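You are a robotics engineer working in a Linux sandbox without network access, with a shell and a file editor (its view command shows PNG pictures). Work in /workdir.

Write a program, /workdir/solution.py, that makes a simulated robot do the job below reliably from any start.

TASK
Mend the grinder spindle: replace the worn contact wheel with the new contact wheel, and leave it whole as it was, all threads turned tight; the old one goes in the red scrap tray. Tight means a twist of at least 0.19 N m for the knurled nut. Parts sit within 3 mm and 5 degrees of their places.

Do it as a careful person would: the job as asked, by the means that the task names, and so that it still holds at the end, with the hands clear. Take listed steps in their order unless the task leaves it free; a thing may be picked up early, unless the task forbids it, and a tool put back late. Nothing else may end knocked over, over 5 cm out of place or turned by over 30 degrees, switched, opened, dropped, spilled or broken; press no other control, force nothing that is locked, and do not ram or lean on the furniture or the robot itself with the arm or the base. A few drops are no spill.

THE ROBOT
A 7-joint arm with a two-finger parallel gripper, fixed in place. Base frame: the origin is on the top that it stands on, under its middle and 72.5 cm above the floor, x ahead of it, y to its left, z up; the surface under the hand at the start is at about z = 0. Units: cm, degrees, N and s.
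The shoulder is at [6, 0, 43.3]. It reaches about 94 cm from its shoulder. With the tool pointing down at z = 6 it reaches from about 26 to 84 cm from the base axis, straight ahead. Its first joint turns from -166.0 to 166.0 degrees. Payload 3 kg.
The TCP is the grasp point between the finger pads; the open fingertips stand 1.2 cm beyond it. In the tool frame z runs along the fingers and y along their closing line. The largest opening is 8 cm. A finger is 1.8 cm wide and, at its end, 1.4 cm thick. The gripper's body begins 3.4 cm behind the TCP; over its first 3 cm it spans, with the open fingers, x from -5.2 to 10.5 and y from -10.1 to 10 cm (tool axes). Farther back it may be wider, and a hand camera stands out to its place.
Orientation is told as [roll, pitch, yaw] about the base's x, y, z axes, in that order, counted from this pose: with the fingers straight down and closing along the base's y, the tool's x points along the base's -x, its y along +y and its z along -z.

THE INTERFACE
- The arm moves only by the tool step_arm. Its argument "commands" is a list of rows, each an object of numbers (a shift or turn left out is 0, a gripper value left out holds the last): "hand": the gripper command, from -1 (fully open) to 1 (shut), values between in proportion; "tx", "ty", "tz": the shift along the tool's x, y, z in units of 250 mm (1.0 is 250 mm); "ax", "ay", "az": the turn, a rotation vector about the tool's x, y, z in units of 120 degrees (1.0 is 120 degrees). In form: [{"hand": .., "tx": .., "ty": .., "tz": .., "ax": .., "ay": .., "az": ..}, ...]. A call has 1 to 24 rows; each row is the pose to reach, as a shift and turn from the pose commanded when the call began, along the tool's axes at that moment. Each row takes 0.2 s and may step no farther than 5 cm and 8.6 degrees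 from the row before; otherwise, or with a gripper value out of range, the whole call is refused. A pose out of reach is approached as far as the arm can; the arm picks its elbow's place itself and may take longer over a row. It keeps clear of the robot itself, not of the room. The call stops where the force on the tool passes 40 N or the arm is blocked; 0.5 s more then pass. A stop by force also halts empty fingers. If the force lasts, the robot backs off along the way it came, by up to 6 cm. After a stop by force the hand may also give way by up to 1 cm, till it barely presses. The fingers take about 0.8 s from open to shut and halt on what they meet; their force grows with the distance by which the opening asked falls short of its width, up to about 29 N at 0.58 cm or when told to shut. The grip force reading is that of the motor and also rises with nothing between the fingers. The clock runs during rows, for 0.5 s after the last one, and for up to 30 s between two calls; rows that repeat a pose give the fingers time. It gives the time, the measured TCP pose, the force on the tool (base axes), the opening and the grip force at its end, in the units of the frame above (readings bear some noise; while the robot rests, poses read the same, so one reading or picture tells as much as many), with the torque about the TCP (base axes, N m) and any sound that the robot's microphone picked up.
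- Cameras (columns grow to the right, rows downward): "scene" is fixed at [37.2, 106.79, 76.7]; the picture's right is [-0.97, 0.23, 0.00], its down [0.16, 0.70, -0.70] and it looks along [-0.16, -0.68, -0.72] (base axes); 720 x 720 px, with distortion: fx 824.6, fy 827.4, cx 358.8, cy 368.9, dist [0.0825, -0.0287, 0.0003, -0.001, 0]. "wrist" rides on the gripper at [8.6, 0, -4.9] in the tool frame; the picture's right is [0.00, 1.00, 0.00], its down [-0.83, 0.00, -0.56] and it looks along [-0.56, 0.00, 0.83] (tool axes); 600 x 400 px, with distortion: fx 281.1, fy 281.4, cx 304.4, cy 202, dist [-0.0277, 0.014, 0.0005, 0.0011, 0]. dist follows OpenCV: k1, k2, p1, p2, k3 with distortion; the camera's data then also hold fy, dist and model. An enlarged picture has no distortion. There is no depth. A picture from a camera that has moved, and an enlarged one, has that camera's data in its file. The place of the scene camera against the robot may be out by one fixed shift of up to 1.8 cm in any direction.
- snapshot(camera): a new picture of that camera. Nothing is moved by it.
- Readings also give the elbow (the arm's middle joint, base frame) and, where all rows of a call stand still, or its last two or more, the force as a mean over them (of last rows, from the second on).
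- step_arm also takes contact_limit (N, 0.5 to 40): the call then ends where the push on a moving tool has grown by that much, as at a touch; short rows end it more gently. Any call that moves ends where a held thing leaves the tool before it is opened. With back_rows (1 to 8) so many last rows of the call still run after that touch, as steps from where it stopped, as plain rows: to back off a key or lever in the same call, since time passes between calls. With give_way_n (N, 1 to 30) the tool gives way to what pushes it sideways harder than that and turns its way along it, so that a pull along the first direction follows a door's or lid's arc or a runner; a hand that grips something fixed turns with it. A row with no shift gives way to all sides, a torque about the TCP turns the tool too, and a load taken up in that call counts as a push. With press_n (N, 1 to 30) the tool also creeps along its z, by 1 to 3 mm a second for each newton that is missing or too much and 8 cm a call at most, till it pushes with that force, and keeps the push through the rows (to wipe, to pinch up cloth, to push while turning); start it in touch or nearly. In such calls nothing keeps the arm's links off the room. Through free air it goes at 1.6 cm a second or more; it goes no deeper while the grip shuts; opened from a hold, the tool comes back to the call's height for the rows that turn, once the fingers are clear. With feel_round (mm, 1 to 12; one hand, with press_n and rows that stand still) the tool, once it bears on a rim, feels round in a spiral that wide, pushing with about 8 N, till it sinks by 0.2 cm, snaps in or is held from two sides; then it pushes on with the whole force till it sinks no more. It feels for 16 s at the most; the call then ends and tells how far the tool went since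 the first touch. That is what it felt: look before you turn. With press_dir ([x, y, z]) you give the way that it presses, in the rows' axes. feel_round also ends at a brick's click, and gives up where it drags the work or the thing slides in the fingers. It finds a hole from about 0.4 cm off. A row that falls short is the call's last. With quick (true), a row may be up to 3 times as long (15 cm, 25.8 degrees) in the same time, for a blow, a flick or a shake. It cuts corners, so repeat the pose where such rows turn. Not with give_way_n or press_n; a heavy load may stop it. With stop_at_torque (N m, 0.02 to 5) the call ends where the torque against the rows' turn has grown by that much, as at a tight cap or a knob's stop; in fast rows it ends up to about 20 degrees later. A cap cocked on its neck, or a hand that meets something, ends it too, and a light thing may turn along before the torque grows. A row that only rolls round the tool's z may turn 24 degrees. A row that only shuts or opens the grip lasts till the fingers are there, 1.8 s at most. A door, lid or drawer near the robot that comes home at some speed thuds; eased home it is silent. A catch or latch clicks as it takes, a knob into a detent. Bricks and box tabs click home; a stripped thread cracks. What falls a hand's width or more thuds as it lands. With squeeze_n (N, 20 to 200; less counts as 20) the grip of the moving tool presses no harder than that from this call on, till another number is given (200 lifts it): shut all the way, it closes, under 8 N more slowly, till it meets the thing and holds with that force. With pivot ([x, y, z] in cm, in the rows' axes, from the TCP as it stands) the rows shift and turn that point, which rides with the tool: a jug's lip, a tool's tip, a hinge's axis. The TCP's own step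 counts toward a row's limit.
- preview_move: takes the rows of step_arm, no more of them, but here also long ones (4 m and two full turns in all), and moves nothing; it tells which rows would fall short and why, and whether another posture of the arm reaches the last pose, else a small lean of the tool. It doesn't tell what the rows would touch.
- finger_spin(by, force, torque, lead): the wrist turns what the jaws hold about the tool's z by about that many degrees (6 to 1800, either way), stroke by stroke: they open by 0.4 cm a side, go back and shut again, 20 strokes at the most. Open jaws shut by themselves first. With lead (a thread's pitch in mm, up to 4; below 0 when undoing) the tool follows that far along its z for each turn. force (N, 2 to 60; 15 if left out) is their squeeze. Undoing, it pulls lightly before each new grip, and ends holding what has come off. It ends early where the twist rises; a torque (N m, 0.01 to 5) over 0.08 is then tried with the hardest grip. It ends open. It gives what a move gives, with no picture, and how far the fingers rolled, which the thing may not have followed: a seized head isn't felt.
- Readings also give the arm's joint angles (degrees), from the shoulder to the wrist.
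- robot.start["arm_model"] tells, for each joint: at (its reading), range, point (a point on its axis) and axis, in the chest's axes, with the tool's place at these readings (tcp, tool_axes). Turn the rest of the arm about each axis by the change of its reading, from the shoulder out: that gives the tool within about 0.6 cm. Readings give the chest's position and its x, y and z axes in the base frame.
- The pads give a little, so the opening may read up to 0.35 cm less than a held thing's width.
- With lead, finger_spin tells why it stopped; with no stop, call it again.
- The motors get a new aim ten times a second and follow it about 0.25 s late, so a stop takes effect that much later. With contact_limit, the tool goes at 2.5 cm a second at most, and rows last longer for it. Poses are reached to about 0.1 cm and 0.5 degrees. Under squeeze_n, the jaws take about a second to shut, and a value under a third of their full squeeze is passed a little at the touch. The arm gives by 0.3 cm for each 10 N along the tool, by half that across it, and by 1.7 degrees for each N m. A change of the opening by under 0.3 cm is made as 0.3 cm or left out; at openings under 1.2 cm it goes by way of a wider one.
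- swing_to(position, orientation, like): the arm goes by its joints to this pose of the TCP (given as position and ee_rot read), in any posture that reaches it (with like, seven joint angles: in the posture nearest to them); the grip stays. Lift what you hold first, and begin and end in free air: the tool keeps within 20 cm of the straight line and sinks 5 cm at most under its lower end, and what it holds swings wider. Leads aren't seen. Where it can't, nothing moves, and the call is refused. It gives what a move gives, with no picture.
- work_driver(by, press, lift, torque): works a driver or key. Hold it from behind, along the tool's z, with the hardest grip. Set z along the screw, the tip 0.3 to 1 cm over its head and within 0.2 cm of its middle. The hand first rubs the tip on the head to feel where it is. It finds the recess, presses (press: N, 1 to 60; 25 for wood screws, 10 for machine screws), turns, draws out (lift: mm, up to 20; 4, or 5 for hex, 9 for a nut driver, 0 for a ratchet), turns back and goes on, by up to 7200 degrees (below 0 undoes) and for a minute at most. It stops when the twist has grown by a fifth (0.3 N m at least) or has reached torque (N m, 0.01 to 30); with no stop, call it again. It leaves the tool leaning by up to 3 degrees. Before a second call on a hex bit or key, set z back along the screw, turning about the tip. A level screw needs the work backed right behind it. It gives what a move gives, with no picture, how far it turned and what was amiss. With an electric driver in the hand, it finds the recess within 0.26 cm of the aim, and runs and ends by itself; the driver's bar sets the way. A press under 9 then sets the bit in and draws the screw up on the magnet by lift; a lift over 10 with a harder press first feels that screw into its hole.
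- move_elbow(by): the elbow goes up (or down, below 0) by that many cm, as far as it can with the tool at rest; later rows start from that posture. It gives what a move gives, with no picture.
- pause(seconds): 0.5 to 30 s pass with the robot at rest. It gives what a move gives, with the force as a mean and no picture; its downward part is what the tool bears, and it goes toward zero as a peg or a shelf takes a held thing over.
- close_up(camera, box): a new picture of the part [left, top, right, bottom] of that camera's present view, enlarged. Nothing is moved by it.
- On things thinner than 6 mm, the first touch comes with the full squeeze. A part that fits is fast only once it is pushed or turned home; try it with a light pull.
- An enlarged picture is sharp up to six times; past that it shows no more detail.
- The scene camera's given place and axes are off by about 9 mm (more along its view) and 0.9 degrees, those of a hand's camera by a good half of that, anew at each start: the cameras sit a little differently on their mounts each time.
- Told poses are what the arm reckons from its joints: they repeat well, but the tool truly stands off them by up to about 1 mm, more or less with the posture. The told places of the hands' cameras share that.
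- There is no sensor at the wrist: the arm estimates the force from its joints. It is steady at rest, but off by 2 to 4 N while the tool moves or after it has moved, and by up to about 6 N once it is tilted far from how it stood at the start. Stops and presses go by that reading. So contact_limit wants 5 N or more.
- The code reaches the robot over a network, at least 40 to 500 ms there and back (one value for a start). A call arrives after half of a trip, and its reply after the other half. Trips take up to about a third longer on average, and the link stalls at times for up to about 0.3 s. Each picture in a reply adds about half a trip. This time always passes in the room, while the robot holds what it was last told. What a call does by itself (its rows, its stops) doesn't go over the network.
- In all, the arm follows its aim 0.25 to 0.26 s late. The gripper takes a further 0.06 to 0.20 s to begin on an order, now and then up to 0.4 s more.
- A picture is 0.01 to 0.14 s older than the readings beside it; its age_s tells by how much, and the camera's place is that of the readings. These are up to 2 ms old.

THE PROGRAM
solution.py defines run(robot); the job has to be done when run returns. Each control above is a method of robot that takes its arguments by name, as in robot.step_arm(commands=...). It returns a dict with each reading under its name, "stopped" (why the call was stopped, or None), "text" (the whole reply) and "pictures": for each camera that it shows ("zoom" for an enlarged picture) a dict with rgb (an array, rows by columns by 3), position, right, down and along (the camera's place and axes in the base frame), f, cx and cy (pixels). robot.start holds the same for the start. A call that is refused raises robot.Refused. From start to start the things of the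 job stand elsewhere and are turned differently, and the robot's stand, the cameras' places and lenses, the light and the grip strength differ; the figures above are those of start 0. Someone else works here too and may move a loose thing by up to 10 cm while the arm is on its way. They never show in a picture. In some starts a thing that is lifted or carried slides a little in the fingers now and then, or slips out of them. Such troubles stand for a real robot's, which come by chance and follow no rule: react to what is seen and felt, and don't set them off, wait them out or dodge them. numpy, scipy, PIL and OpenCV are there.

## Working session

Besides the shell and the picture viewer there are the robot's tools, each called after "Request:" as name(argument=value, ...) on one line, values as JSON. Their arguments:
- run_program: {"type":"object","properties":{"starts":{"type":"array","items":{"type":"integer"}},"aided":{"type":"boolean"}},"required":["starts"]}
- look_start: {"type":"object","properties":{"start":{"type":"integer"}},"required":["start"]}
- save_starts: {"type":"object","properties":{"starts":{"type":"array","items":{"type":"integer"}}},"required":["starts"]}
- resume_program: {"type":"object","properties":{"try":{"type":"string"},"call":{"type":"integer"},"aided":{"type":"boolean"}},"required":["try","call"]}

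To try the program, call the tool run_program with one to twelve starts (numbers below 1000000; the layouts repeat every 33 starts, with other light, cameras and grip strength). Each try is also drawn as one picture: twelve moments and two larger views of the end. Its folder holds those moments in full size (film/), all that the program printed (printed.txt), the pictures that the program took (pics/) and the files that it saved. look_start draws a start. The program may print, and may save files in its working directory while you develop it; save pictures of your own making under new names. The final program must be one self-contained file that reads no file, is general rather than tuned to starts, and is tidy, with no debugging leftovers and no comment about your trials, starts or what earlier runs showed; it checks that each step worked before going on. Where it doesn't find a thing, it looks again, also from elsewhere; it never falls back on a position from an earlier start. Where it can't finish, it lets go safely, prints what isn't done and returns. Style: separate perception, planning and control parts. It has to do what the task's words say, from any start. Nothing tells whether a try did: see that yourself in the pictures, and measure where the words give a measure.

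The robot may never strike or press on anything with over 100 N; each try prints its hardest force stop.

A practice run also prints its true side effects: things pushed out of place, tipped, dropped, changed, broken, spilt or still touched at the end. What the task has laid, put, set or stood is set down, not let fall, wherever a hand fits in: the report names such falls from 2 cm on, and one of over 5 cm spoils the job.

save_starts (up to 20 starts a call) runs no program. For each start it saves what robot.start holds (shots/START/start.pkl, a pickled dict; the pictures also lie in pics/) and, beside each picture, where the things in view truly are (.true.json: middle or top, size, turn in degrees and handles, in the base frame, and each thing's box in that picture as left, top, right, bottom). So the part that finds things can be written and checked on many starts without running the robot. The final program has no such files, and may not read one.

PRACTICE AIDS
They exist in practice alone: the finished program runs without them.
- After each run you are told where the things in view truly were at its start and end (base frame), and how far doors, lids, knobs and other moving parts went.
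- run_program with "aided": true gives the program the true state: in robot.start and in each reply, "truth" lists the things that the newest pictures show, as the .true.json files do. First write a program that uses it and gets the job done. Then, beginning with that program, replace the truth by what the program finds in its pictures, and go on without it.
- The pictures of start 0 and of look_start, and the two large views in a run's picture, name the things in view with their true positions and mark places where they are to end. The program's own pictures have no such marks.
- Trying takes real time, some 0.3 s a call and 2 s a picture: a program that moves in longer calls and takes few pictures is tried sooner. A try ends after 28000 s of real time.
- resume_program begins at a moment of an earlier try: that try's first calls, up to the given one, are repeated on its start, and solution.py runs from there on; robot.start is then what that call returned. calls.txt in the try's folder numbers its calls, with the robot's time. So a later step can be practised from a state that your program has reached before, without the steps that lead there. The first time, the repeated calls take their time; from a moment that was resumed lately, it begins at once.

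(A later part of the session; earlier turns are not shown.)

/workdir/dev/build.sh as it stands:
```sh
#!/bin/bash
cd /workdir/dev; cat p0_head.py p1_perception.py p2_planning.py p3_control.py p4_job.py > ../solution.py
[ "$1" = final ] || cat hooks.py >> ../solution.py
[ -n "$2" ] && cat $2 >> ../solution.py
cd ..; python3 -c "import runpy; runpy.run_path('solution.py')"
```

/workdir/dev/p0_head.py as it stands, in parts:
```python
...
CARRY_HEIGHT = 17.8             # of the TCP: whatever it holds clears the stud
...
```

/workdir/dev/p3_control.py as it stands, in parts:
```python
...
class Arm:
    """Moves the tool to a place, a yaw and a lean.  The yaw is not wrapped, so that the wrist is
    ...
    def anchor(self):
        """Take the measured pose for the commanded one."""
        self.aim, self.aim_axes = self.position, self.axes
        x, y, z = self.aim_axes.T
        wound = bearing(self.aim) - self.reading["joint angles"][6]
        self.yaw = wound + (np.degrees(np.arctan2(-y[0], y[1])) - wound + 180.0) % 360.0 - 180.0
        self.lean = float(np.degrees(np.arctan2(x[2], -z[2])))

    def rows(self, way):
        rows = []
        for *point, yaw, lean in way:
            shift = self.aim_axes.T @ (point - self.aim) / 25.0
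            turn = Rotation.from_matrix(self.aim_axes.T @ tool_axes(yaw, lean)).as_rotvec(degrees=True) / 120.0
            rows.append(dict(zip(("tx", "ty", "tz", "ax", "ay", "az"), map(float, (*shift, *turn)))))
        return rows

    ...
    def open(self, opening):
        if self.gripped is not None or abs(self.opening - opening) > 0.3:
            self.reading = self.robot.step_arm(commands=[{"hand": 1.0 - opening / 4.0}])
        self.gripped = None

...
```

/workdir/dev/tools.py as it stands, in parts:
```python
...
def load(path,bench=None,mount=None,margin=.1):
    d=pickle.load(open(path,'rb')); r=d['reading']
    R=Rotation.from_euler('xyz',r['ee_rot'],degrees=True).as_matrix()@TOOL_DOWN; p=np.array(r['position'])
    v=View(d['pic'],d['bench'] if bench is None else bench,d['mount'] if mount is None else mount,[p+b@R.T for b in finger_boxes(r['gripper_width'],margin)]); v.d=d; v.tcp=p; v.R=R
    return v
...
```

```bash
cd /workdir; for s in 1 0 2 3; do echo "=== $s"; grep -E "left the tool|!!|heard|^[a-z]|held_pose|tray|is_bare|seek" runs/017_start$s/printed.txt | cut -c1-190; done
```

```text
=== 1
calib rot [ 0.33 -0.13 -0.07] shift [0.24 0.09 0.17] foot [20.35 43.28 -0.07] agree 0.92 n 4
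  28.6 seek(new contact wheel,(.,.,.,.,.)) -> [ 3.38 36.89] @[20.57 43.26 18.5 ] w8.01 q0.93 v9 TRUE [3.4, 36.9] z0.0 tilt 0
   tray [42.6  61.28] v 9 [[43.7, 62.4, 0.4]]
  28.6 seek_tray((.,.,.,.,.)) -> [42.6  61.28] @[20.57 43.26 18.5 ] w8.01 q0.93 v9
   [step_arm 38.0 [20.33, 43.29, 14.96] F[0.7, -0.6, 1.0] w2.32 roll None  ['heard: pop']]
  44.0 is_bare([ 6.35 55.28],thread cap) -> True @[ 6.36 55.3   8.35] w2.3 q0.98 v11
  44.0 held_pose(thread cap) -> ([-0.05  0.04 -1.66],0.12) @[ 6.36 55.3   8.35] w2.3 q0.95 v12 TRUE [6.3, 55.3] z6.7 tilt 0
 264.5 is_bare([14.35 59.28],knurled nut) -> True @[14.35 59.29  8.37] w4.03 q0.98 v14
 264.5 held_pose(knurled nut) -> ([-0.05  0.05 -1.21],0.31) @[14.35 59.29  8.37] w4.03 q0.96 v15 TRUE [14.3, 59.3] z7.2 tilt 0
   [step_arm 292.1 [-1.34, 51.2, 17.88] F[0.9, -2.1, 0.8] w0.0 roll None stopped in row 12: the held thing left the tool; the commanded pose is ['heard: thud']]
spacer sleeve: it slipped out of the fingers
 298.8 seek(spacer sleeve) -> [-0.69 50.86] @[-1.33 51.21 33.99] w5.38 q0.99 v17 TRUE [-0.7, 50.9] z0.0 tilt 0
 324.5 is_bare([-11.65  27.28],clamp flange) -> True @[-11.65  27.23   8.63] w5.1 q0.93 v19
 324.5 held_pose(clamp flange) -> ([-0.05 -0.02 -1.62],-0.44) @[-11.65  27.23   8.63] w5.1 q0.97 v20 TRUE [-11.7, 27.2] z7.0 tilt 0
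   tray [43.35 62.03] v 21 [[43.7, 62.4, 0.4]]
 341.2 seek_tray((.)) -> [43.35 62.03] @[34.7  48.12 33.99] w7.42 q0.97 v21
 360.6 choose_yaw(worn contact wheel,(43.35,62.03,3.70),(tray)) -> 198.94 @[20.31 43.22 17.81] w4.17 q0.98 v22
   tray [44.1  62.28] v 23 [[43.7, 62.4, 0.4]]
 369.6 held_pose(worn contact wheel) -> ([-0.04 -0.02 -3.39],0.12) @[43.36 62.02  8.35] w4.17 q0.99 v24 TRUE [43.3, 62.0] z5.0 tilt 0
   tray [43.85 62.53] v 25 [[43.7, 62.4, 0.4]]
 405.8 held_pose(new contact wheel) -> ([-0.04 -0.06 -3.36],0.16) @[20.36 43.22 17.76] w4.17 q0.91 v27 TRUE [20.3, 43.2] z14.4 tilt 0
   [step_arm 441.1 [-11.61, 27.31, 11.49] F[0.9, -0.4, 1.6] w0.0 roll None stopped in row 5: the held thing left the tool; the commanded pose is  ]
 441.1 put_on(clamp flange) !! it slipped out of the fingers
clamp flange: it slipped out of the fingers
 451.7 seek(clamp flange) -> [-11.69  27.23] @[-12.16  28.2   34.04] w7.36 q0.97 v30 TRUE [-11.7, 27.3] z0.0 tilt 0
 451.7 choose_yaw(clamp flange,(-11.69,27.23,1.62),()) !! the hand finds no room for the clamp flange
=== 0
calib rot [-0.08  0.49  0.1 ] shift [-0.73  0.43 -0.48] foot [20.31 43.32 -0.08] agree 0.94 n 4
  35.6 seek(new contact wheel,(.,.,.,.,.)) -> [ 2.09 33.13] @[19.77 42.81 18.51] w8.0 q0.88 v9 TRUE [2.1, 33.2] z0.0 tilt 0
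   tray None v 9 [[43.7, 62.4, 0.4]]
   tray None v 9 [[43.7, 62.4, 0.4]]
   tray None v 9 [[43.7, 62.4, 0.4]]
   tray [41.81 60.32] v 9 [[43.7, 62.4, 0.4]]
  35.6 seek_tray((.,.,.,.,.)) -> [41.81 60.32] @[19.77 42.81 18.51] w8.0 q0.88 v9
   [step_arm 47.6 [20.31, 43.34, 14.98] F[0.2, -1.9, -2.0] w2.34 roll None  ['heard: pop']]
  55.0 is_bare([10.31 57.32],thread cap) -> True @[10.31 57.3   8.43] w2.3 q0.97 v11
  55.0 held_pose(thread cap) -> ([-0.03 -0.06 -1.7 ],-0.09) @[10.31 57.3   8.43] w2.3 q0.99 v12 TRUE [10.3, 57.2] z6.8 tilt 0
   [step_arm 273.7 [2.41, 51.21, 17.8] F[-0.2, -1.4, -1.0] w0.0 roll None stopped in row 12: the held thing left the tool; the commanded pose is ['heard: thud']]
knurled nut: it slipped out of the fingers
 282.1 seek(knurled nut) -> [ 3.13 51.23] @[ 2.4  51.16 33.98] w6.42 q0.97 v14 TRUE [3.1, 51.3] z0.0 tilt 0
 304.5 is_bare([-5.69 47.32],spacer sleeve) -> True @[-5.7  47.29  8.38] w3.14 q1.00 v16
 304.5 held_pose(spacer sleeve) -> ([-0.02  0.05 -1.41],0.13) @[-5.7  47.29  8.38] w3.14 q0.95 v17 TRUE [-5.7, 47.3] z7.0 tilt 0
 341.2 is_bare([20.31 59.32],clamp flange) -> True @[20.31 59.46  8.67] w5.11 q0.96 v19
 341.2 held_pose(clamp flange) -> ([-0.01 -0.02 -1.68],0.45) @[20.31 59.46  8.67] w5.11 q0.98 v20 TRUE [20.3, 59.4] z7.0 tilt 1
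   tray [43.56 62.32] v 21 [[43.7, 62.4, 0.4]]
 355.4 seek_tray((.)) -> [43.56 62.32] @[34.8 48.3 34. ] w7.41 q0.98 v21
 376.7 choose_yaw(worn contact wheel,(43.56,62.32,3.70),(tray)) -> 198.92 @[20.31 43.27 17.76] w4.18 q0.99 v22
   tray [44.06 62.57] v 23 [[43.7, 62.4, 0.4]]
 386.4 held_pose(worn contact wheel) -> ([ 0.01  0.05 -3.39],-0.41) @[43.58 62.3   8.32] w4.16 q0.99 v24 TRUE [43.7, 62.3] z4.9 tilt 1
   tray [43.81 62.57] v 25 [[43.7, 62.4, 0.4]]
 428.5 held_pose(new contact wheel) -> ([-0.02  0.06 -3.38],-0.07) @[20.27 43.28 17.82] w4.2 q0.96 v27 TRUE [20.3, 43.3] z14.4 tilt 1
 478.8 held_pose(clamp flange) -> ([-0.03  0.08 -1.65],-0.32) @[20.37 43.26 17.76] w5.07 q0.95 v30 TRUE [20.4, 43.3] z16.1 tilt 0
 523.1 held_pose(spacer sleeve) -> ([-0.02  0.01 -1.49],-0.10) @[20.35 43.35 17.81] w3.14 q0.93 v33 TRUE [20.3, 43.3] z16.3 tilt 0
 564.0 held_pose(knurled nut) -> ([-0.02  0.04 -1.5 ],0.39) @[20.26 43.34 17.77] w4.12 q0.95 v36 TRUE [20.3, 43.3] z16.3 tilt 0
 780.1 held_pose(thread cap) -> ([-0.03  0.05 -1.4 ],0.06) @[20.38 43.29 17.88] w2.32 q0.94 v39 TRUE [20.4, 43.3] z16.5 tilt 0
   [step_arm 786.9 [20.34, 43.28, 13.43] F[-0.7, -0.6, -0.8] w2.32 roll None stopped in row 6: the force on the tool changed by as much as was aske ['heard: snap']]
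=== 2
calib rot [-0.34  0.04 -0.33] shift [ 0.11  0.48 -0.39] foot [ 39.74 -23.82  -0.09] agree 0.92 n 4
  31.4 seek(new contact wheel,(.,.,.,.,.)) -> [30.93 -6.15] @[ 38.89 -23.47  18.55] w7.99 q0.93 v9 TRUE [31.1, -6.3] z0.0 tilt 0
   tray [ 57.74 -46.07] v 9 [[58.8, -47.2, 0.4]]
  31.4 seek_tray((.,.,.,.,.)) -> [ 57.74 -46.07] @[ 38.89 -23.47  18.55] w7.99 q0.93 v9
   [step_arm 41.1 [39.73, -23.82, 14.91] F[-0.1, -2.7, -1.4] w2.31 roll None  ['heard: pop']]
  47.3 is_bare([ 55.74 -15.82],thread cap) -> True @[ 55.7  -15.83   8.42] w2.31 q0.98 v11
  47.3 held_pose(thread cap) -> ([-0.07  0.04 -1.46],0.07) @[ 55.7  -15.83   8.42] w2.31 q0.95 v12 TRUE [55.7, -15.9] z7.0 tilt 0
 301.3 is_bare([47.74 -5.82],knurled nut) -> True @[47.74 -5.82  8.37] w4.03 q0.98 v14
 301.3 held_pose(knurled nut) -> ([-0.07 -0.02 -1.58],-0.27) @[47.74 -5.82  8.37] w4.03 q0.97 v15 TRUE [47.7, -5.9] z6.8 tilt 0
 331.8 is_bare([ 57.74 -23.82],spacer sleeve) -> True @[ 57.74 -23.76   8.38] w3.07 q1.00 v17
 331.8 held_pose(spacer sleeve) -> ([-0.02  0.05 -1.41],0.29) @[ 57.74 -23.76   8.38] w3.07 q1.00 v18 TRUE [57.7, -23.8] z7.0 tilt 0
 364.7 is_bare([ 37.74 -39.82],clamp flange) -> True @[ 37.75 -39.8    8.69] w5.02 q0.91 v20
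 364.7 held_pose(clamp flange) -> ([ 0.06 -0.05 -1.73],-0.53) @[ 37.75 -39.8    8.69] w5.02 q1.00 v21 TRUE [37.8, -39.9] z7.0 tilt 0
   tray [ 58.74 -47.07] v 22 [[58.8, -47.2, 0.4]]
 376.9 seek_tray((.)) -> [ 58.74 -47.07] @[ 47.66 -37.28  34.12] w7.42 q1.00 v22
 398.2 choose_yaw(worn contact wheel,(58.74,-47.07,3.70),(tray)) -> 88.25 @[ 39.77 -23.8   17.73] w4.12 q0.96 v23
   tray [ 58.74 -47.57] v 24 [[58.8, -47.2, 0.4]]
 409.1 held_pose(worn contact wheel) -> ([-0.02 -0.03 -3.33],0.55) @[ 58.71 -47.04   8.28] w4.12 q0.99 v25 TRUE [58.7, -47.1] z5.0 tilt 1
   tray [ 58.74 -47.32] v 26 [[58.8, -47.2, 0.4]]
 443.3 held_pose(new contact wheel) -> ([-0.02  0.05 -3.37],0.33) @[ 39.72 -23.82  17.75] w4.19 q0.97 v28 TRUE [39.7, -23.9] z14.4 tilt 0
 481.2 held_pose(clamp flange) -> ([ 0.02  0.01 -1.69],-0.06) @[ 39.77 -23.78  17.78] w5.12 q0.95 v31 TRUE [39.8, -23.9] z16.1 tilt 0
 519.0 held_pose(spacer sleeve) -> ([-0.04  0.06 -1.49],0.28) @[ 39.71 -23.8   17.8 ] w3.07 q0.99 v34 TRUE [39.7, -23.8] z16.3 tilt 0
 556.5 held_pose(knurled nut) -> ([-0.02  0.02 -1.37],-0.46) @[ 39.76 -23.81  17.81] w4.16 q1.00 v37 TRUE [39.7, -23.9] z16.5 tilt 0
 767.0 held_pose(thread cap) -> ([ 0.04 -0.   -1.46],0.38) @[ 39.75 -23.84  17.78] w2.31 q0.95 v40 TRUE [39.8, -23.9] z16.4 tilt 0
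=== 3
calib rot [-0.05 -0.41  0.24] shift [-0.15 -0.26  0.53] foot [34.56 29.07 -0.07] agree 0.96 n 4
  27.4 seek(new contact wheel,(.,.,.,.,.)) -> [22.32 11.4 ] @[34.51 29.41 18.43] w8.01 q0.95 v9 TRUE [22.4, 11.5] z0.0 tilt 0
   tray [56.81 46.82] v 9 [[57.8, 48.2, 0.4]]
  27.4 seek_tray((.,.,.,.,.)) -> [56.81 46.82] @[34.51 29.41 18.43] w8.01 q0.95 v9
   [step_arm 37.3 [34.56, 29.1, 14.92] F[0.1, -0.1, -2.1] w2.31 roll None  ['heard: pop']]
  43.9 is_bare([30.56 45.07],thread cap) -> True @[30.55 45.03  8.42] w2.31 q0.99 v11
  43.9 held_pose(thread cap) -> ([ 0.01 -0.03 -1.5 ],0.03) @[30.55 45.03  8.42] w2.31 q0.96 v12 TRUE [30.5, 45.1] z6.9 tilt 0
 287.2 is_bare([14.56 35.07],knurled nut) -> True @[14.57 35.08  8.36] w4.03 q0.99 v14
 287.2 held_pose(knurled nut) -> ([ 0.02 -0.03 -1.26],-0.30) @[14.57 35.08  8.36] w4.03 q0.92 v15 TRUE [14.6, 35.1] z7.1 tilt 1
 316.3 is_bare([22.56 43.07],spacer sleeve) -> True @[22.59 43.02  8.42] w3.11 q1.00 v17
 316.3 held_pose(spacer sleeve) -> ([ 0.02 -0.01 -1.36],-0.04) @[22.59 43.02  8.42] w3.11 q0.98 v18 TRUE [22.5, 43.1] z7.1 tilt 0
 350.5 is_bare([36.56 53.07],clamp flange) -> True @[36.57 53.09  8.63] w5.11 q0.99 v20
 350.5 held_pose(clamp flange) -> ([ 0.04  0.   -1.72],0.09) @[36.57 53.09  8.63] w5.11 q0.96 v21 TRUE [36.6, 53.2] z6.9 tilt 1
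   tray [58.06 48.07] v 22 [[57.8, 48.2, 0.4]]
 367.3 seek_tray((.)) -> [58.06 48.07] @[47.17 37.84 33.94] w7.38 q0.96 v22
   [step_arm 383.6 [34.51, 29.1, 9.31] F[0.6, -1.4, -1.8] w1.99 roll None stopped in row 7: the held thing left the tool; the commanded pose is  ]
worn contact wheel: it slipped out of the fingers
   tray [58.06 48.07] v 25 [[57.8, 48.2, 0.4]]
 395.4 seek_tray((.)) -> [58.06 48.07] @[47.24 37.93 33.9 ] w6.4 q0.99 v25
 413.7 choose_yaw(worn contact wheel,(58.06,48.07,3.70),(tray)) -> 172.72 @[34.52 29.11 17.81] w4.17 q0.98 v26
   tray [58.31 48.32] v 27 [[57.8, 48.2, 0.4]]
 421.7 held_pose(worn contact wheel) -> ([ 0.05  0.02 -3.84],-0.20) @[58.02 48.06  8.32] w4.17 q0.99 v28 TRUE [58.0, 48.1] z4.5 tilt 0
   tray [58.06 48.32] v 29 [[57.8, 48.2, 0.4]]
 459.7 held_pose(new contact wheel) -> ([ 0.12  0.01 -3.28],0.09) @[34.51 29.02 17.82] w4.17 q0.95 v31 TRUE [34.6, 29.1] z14.6 tilt 0
 510.1 held_pose(clamp flange) -> ([ 0.1   0.05 -1.79],-0.83) @[34.57 29.07 17.84] w5.08 q0.91 v34 TRUE [34.6, 29.2] z16.1 tilt 0
 545.1 held_pose(spacer sleeve) -> ([ 0.14 -0.   -1.46],0.09) @[34.54 29.12 17.81] w3.11 q1.00 v37 TRUE [34.6, 29.2] z16.4 tilt 0
 580.3 held_pose(knurled nut) -> ([ 0.14  0.06 -1.34],0.10) @[34.58 29.06 17.82] w4.17 q1.00 v40 TRUE [34.6, 29.2] z16.5 tilt 0
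   [step_arm 795.7 [32.09, 38.6, 17.75] F[0.7, 0.1, -1.7] w0.0 roll None stopped in row 4: the held thing left the tool; the commanded pose is  ['heard: thud']]
 795.7 put_on(thread cap) !! it slipped out of the fingers
thread cap: it slipped out of the fingers
 802.6 seek(thread cap) -> [46.82 47.33] @[32.08 38.57 34.01] w4.65 q1.00 v43 TRUE [61.6, 86.4] z-0.4 tilt 90
 802.6 choose_yaw(thread cap,(46.82,47.33,1.40),()) !! the hand finds no room for the thread cap
```

View /workdir/runs/017_start3/film.png

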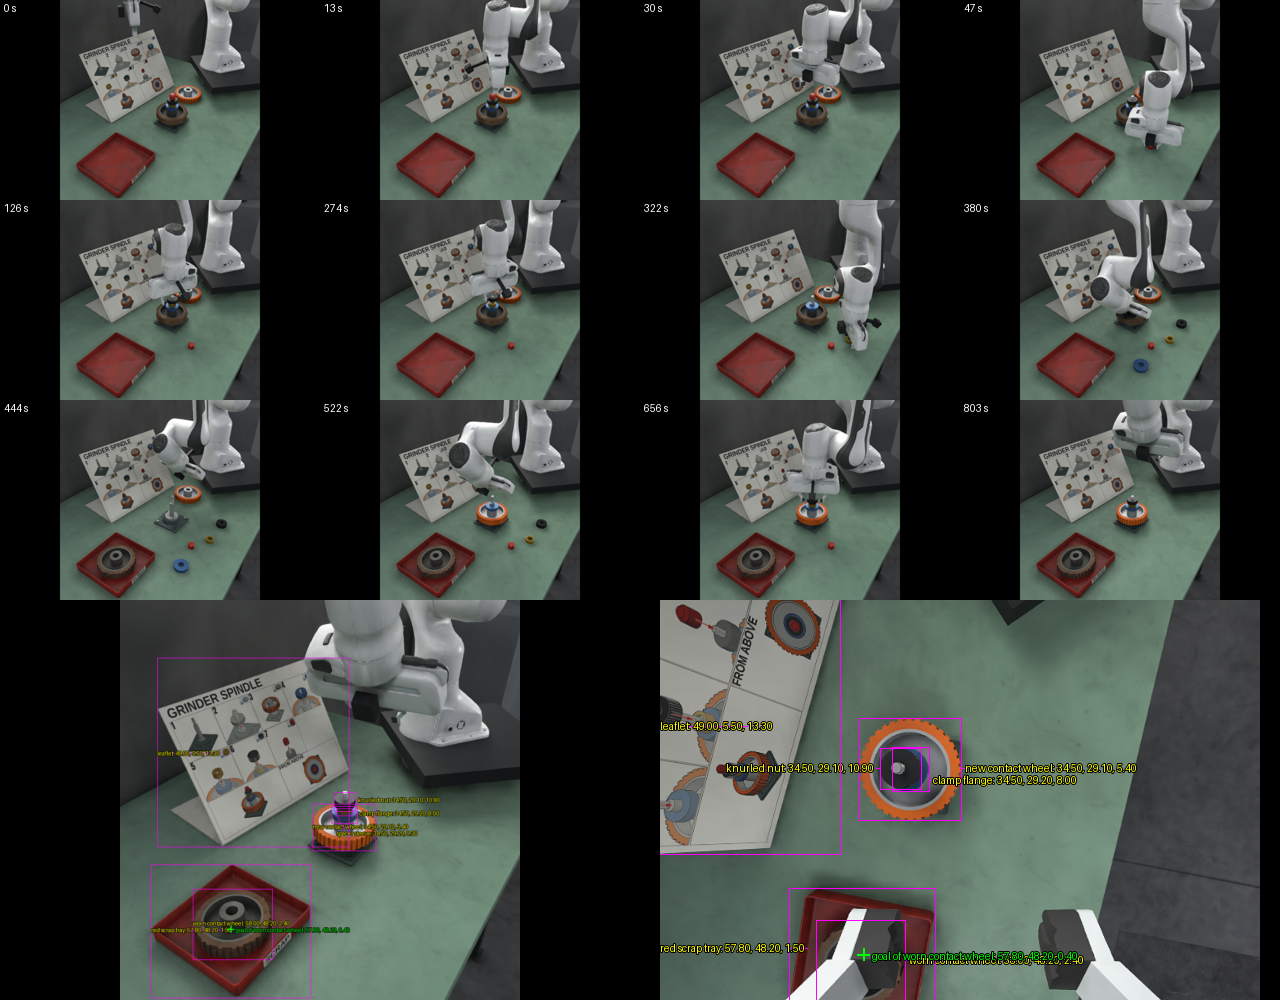

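```bash
cd /workdir
tail -16 runs/017_start1/calls.txt | head -6; cat > dev/x.py <<'EOF'
def run(robot):
    r = robot.pause(seconds=0.5)
    arm = Arm(robot); arm.reading = r; arm.anchor()
    print(arm.position, arm.yaw, arm.lean, r['joint angles'])
    point=[-11.69,27.23,1.62]; yaw=72.9; lean=45
    above = np.array([*point[:2], max(CARRY_HEIGHT, point[2]), yaw, lean])
    begin = np.array([*arm.aim[:2], max(CARRY_HEIGHT, arm.aim[2]), arm.yaw, arm.lean])
    way = [*np.linspace(begin, above, 5), np.array([*point, yaw, lean])]
    print(robot.preview_move(commands=arm.rows(way))["text"])
EOF
dev/build.sh final x.py
```

```text
180 434.2 s step_arm
181 435.7 s step_arm
182 437.5 s step_arm
183 439.3 s step_arm
184 439.4 s preview_move
185 441.1 s step_arm
```

Request:
resume_program(try="017_start1", call=195)

```text
start 1: the program ran to its end; ended at 454 s after 2 calls; force stops 0; side effects: none; picture: runs/018_start1/film.png
truly, at the start (base frame, cm): new contact wheel middle [3.4, 36.9, 2.0], turned -129.0 degrees; clamp flange middle [20.4, 43.3, 8.0], turned -135.0 degrees; spacer sleeve middle [20.4, 43.3, 9.3], turned -135.0 degrees; knurled nut middle [20.4, 43.3, 10.9], turned -135.0 degrees; thread cap middle [20.4, 43.3, 13.1], turned -135.0 degrees; worn contact wheel middle [20.4, 43.3, 5.4], turned -135.0 degrees; red scrap tray top [43.7, 62.4, 0.4], turned -135.0 degrees; leaflet middle [35.2, 19.9, 13.3], turned -126.0 degrees
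truly, at the end (base frame, cm): new contact wheel middle [20.4, 43.2, 5.4], turned 108.0 degrees; clamp flange middle [-11.7, 27.3, 0.6], turned -140.0 degrees; spacer sleeve middle [-0.7, 50.9, 0.7], turned -83.0 degrees; knurled nut middle [14.2, 59.3, 0.8], turned 157.0 degrees; thread cap middle [6.4, 55.4, 1.0], turned -103.0 degrees; worn contact wheel middle [43.3, 62.0, 2.4], turned -7.0 degrees; red scrap tray top [43.7, 62.4, 0.4], turned -135.0 degrees
[-12.16  28.2   34.04] 107.9435032606018 34.40004068033192 [152.5, -9.8, -33.0, 140.5, 2.4, 81.3, 12.5]
every row is in reach
```

```bash
cd /workdir && tail -12 runs/017_start1/calls.txt; python3 -c "
import pickle
d=pickle.load(open('runs/017_start1/v030.pkl','rb'))
print(d['reading']['text'], d['yaw'])"
```

```text
184 439.4 s preview_move
185 441.1 s step_arm
186 442.7 s step_arm
187 444.1 s step_arm
188 445.6 s step_arm
189 447.6 s step_arm
190 451.7 s step_arm
191 451.8 s snapshot
192 452.1 s preview_move
193 452.3 s preview_move
194 452.4 s preview_move
195 452.5 s preview_move
clock: 451.7
position: [-12.16, 28.2, 34.04]
ee_rot: [0.1, 34.4, 108.1]
contact_force: [1.5, -0.4, 1.8]
wrist_torque: [0.15, 0.11, -0.17]
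gripper_width: 7.36
grip_force: 0.0
joint angles: [152.5, -9.8, -33.0, 140.5, 2.4, 81.3, 12.4]
elbow: [6.8, 4.69, 75.61]
out of reach, approached as far as the arm can: row 6 (row 6: the arm would meet the robot's body; short by 0.1 cm and 3.0 degrees)
joints allow a turn about the tool's z of: [0.0, -220.0]
chest position: [-0.0, -0.01, 43.29]
chest axes: [[1.0, 0.0, 0.0], [0.0, 1.0, 0.0], [0.0, 0.0, 1.0]] 122.814681566911
```

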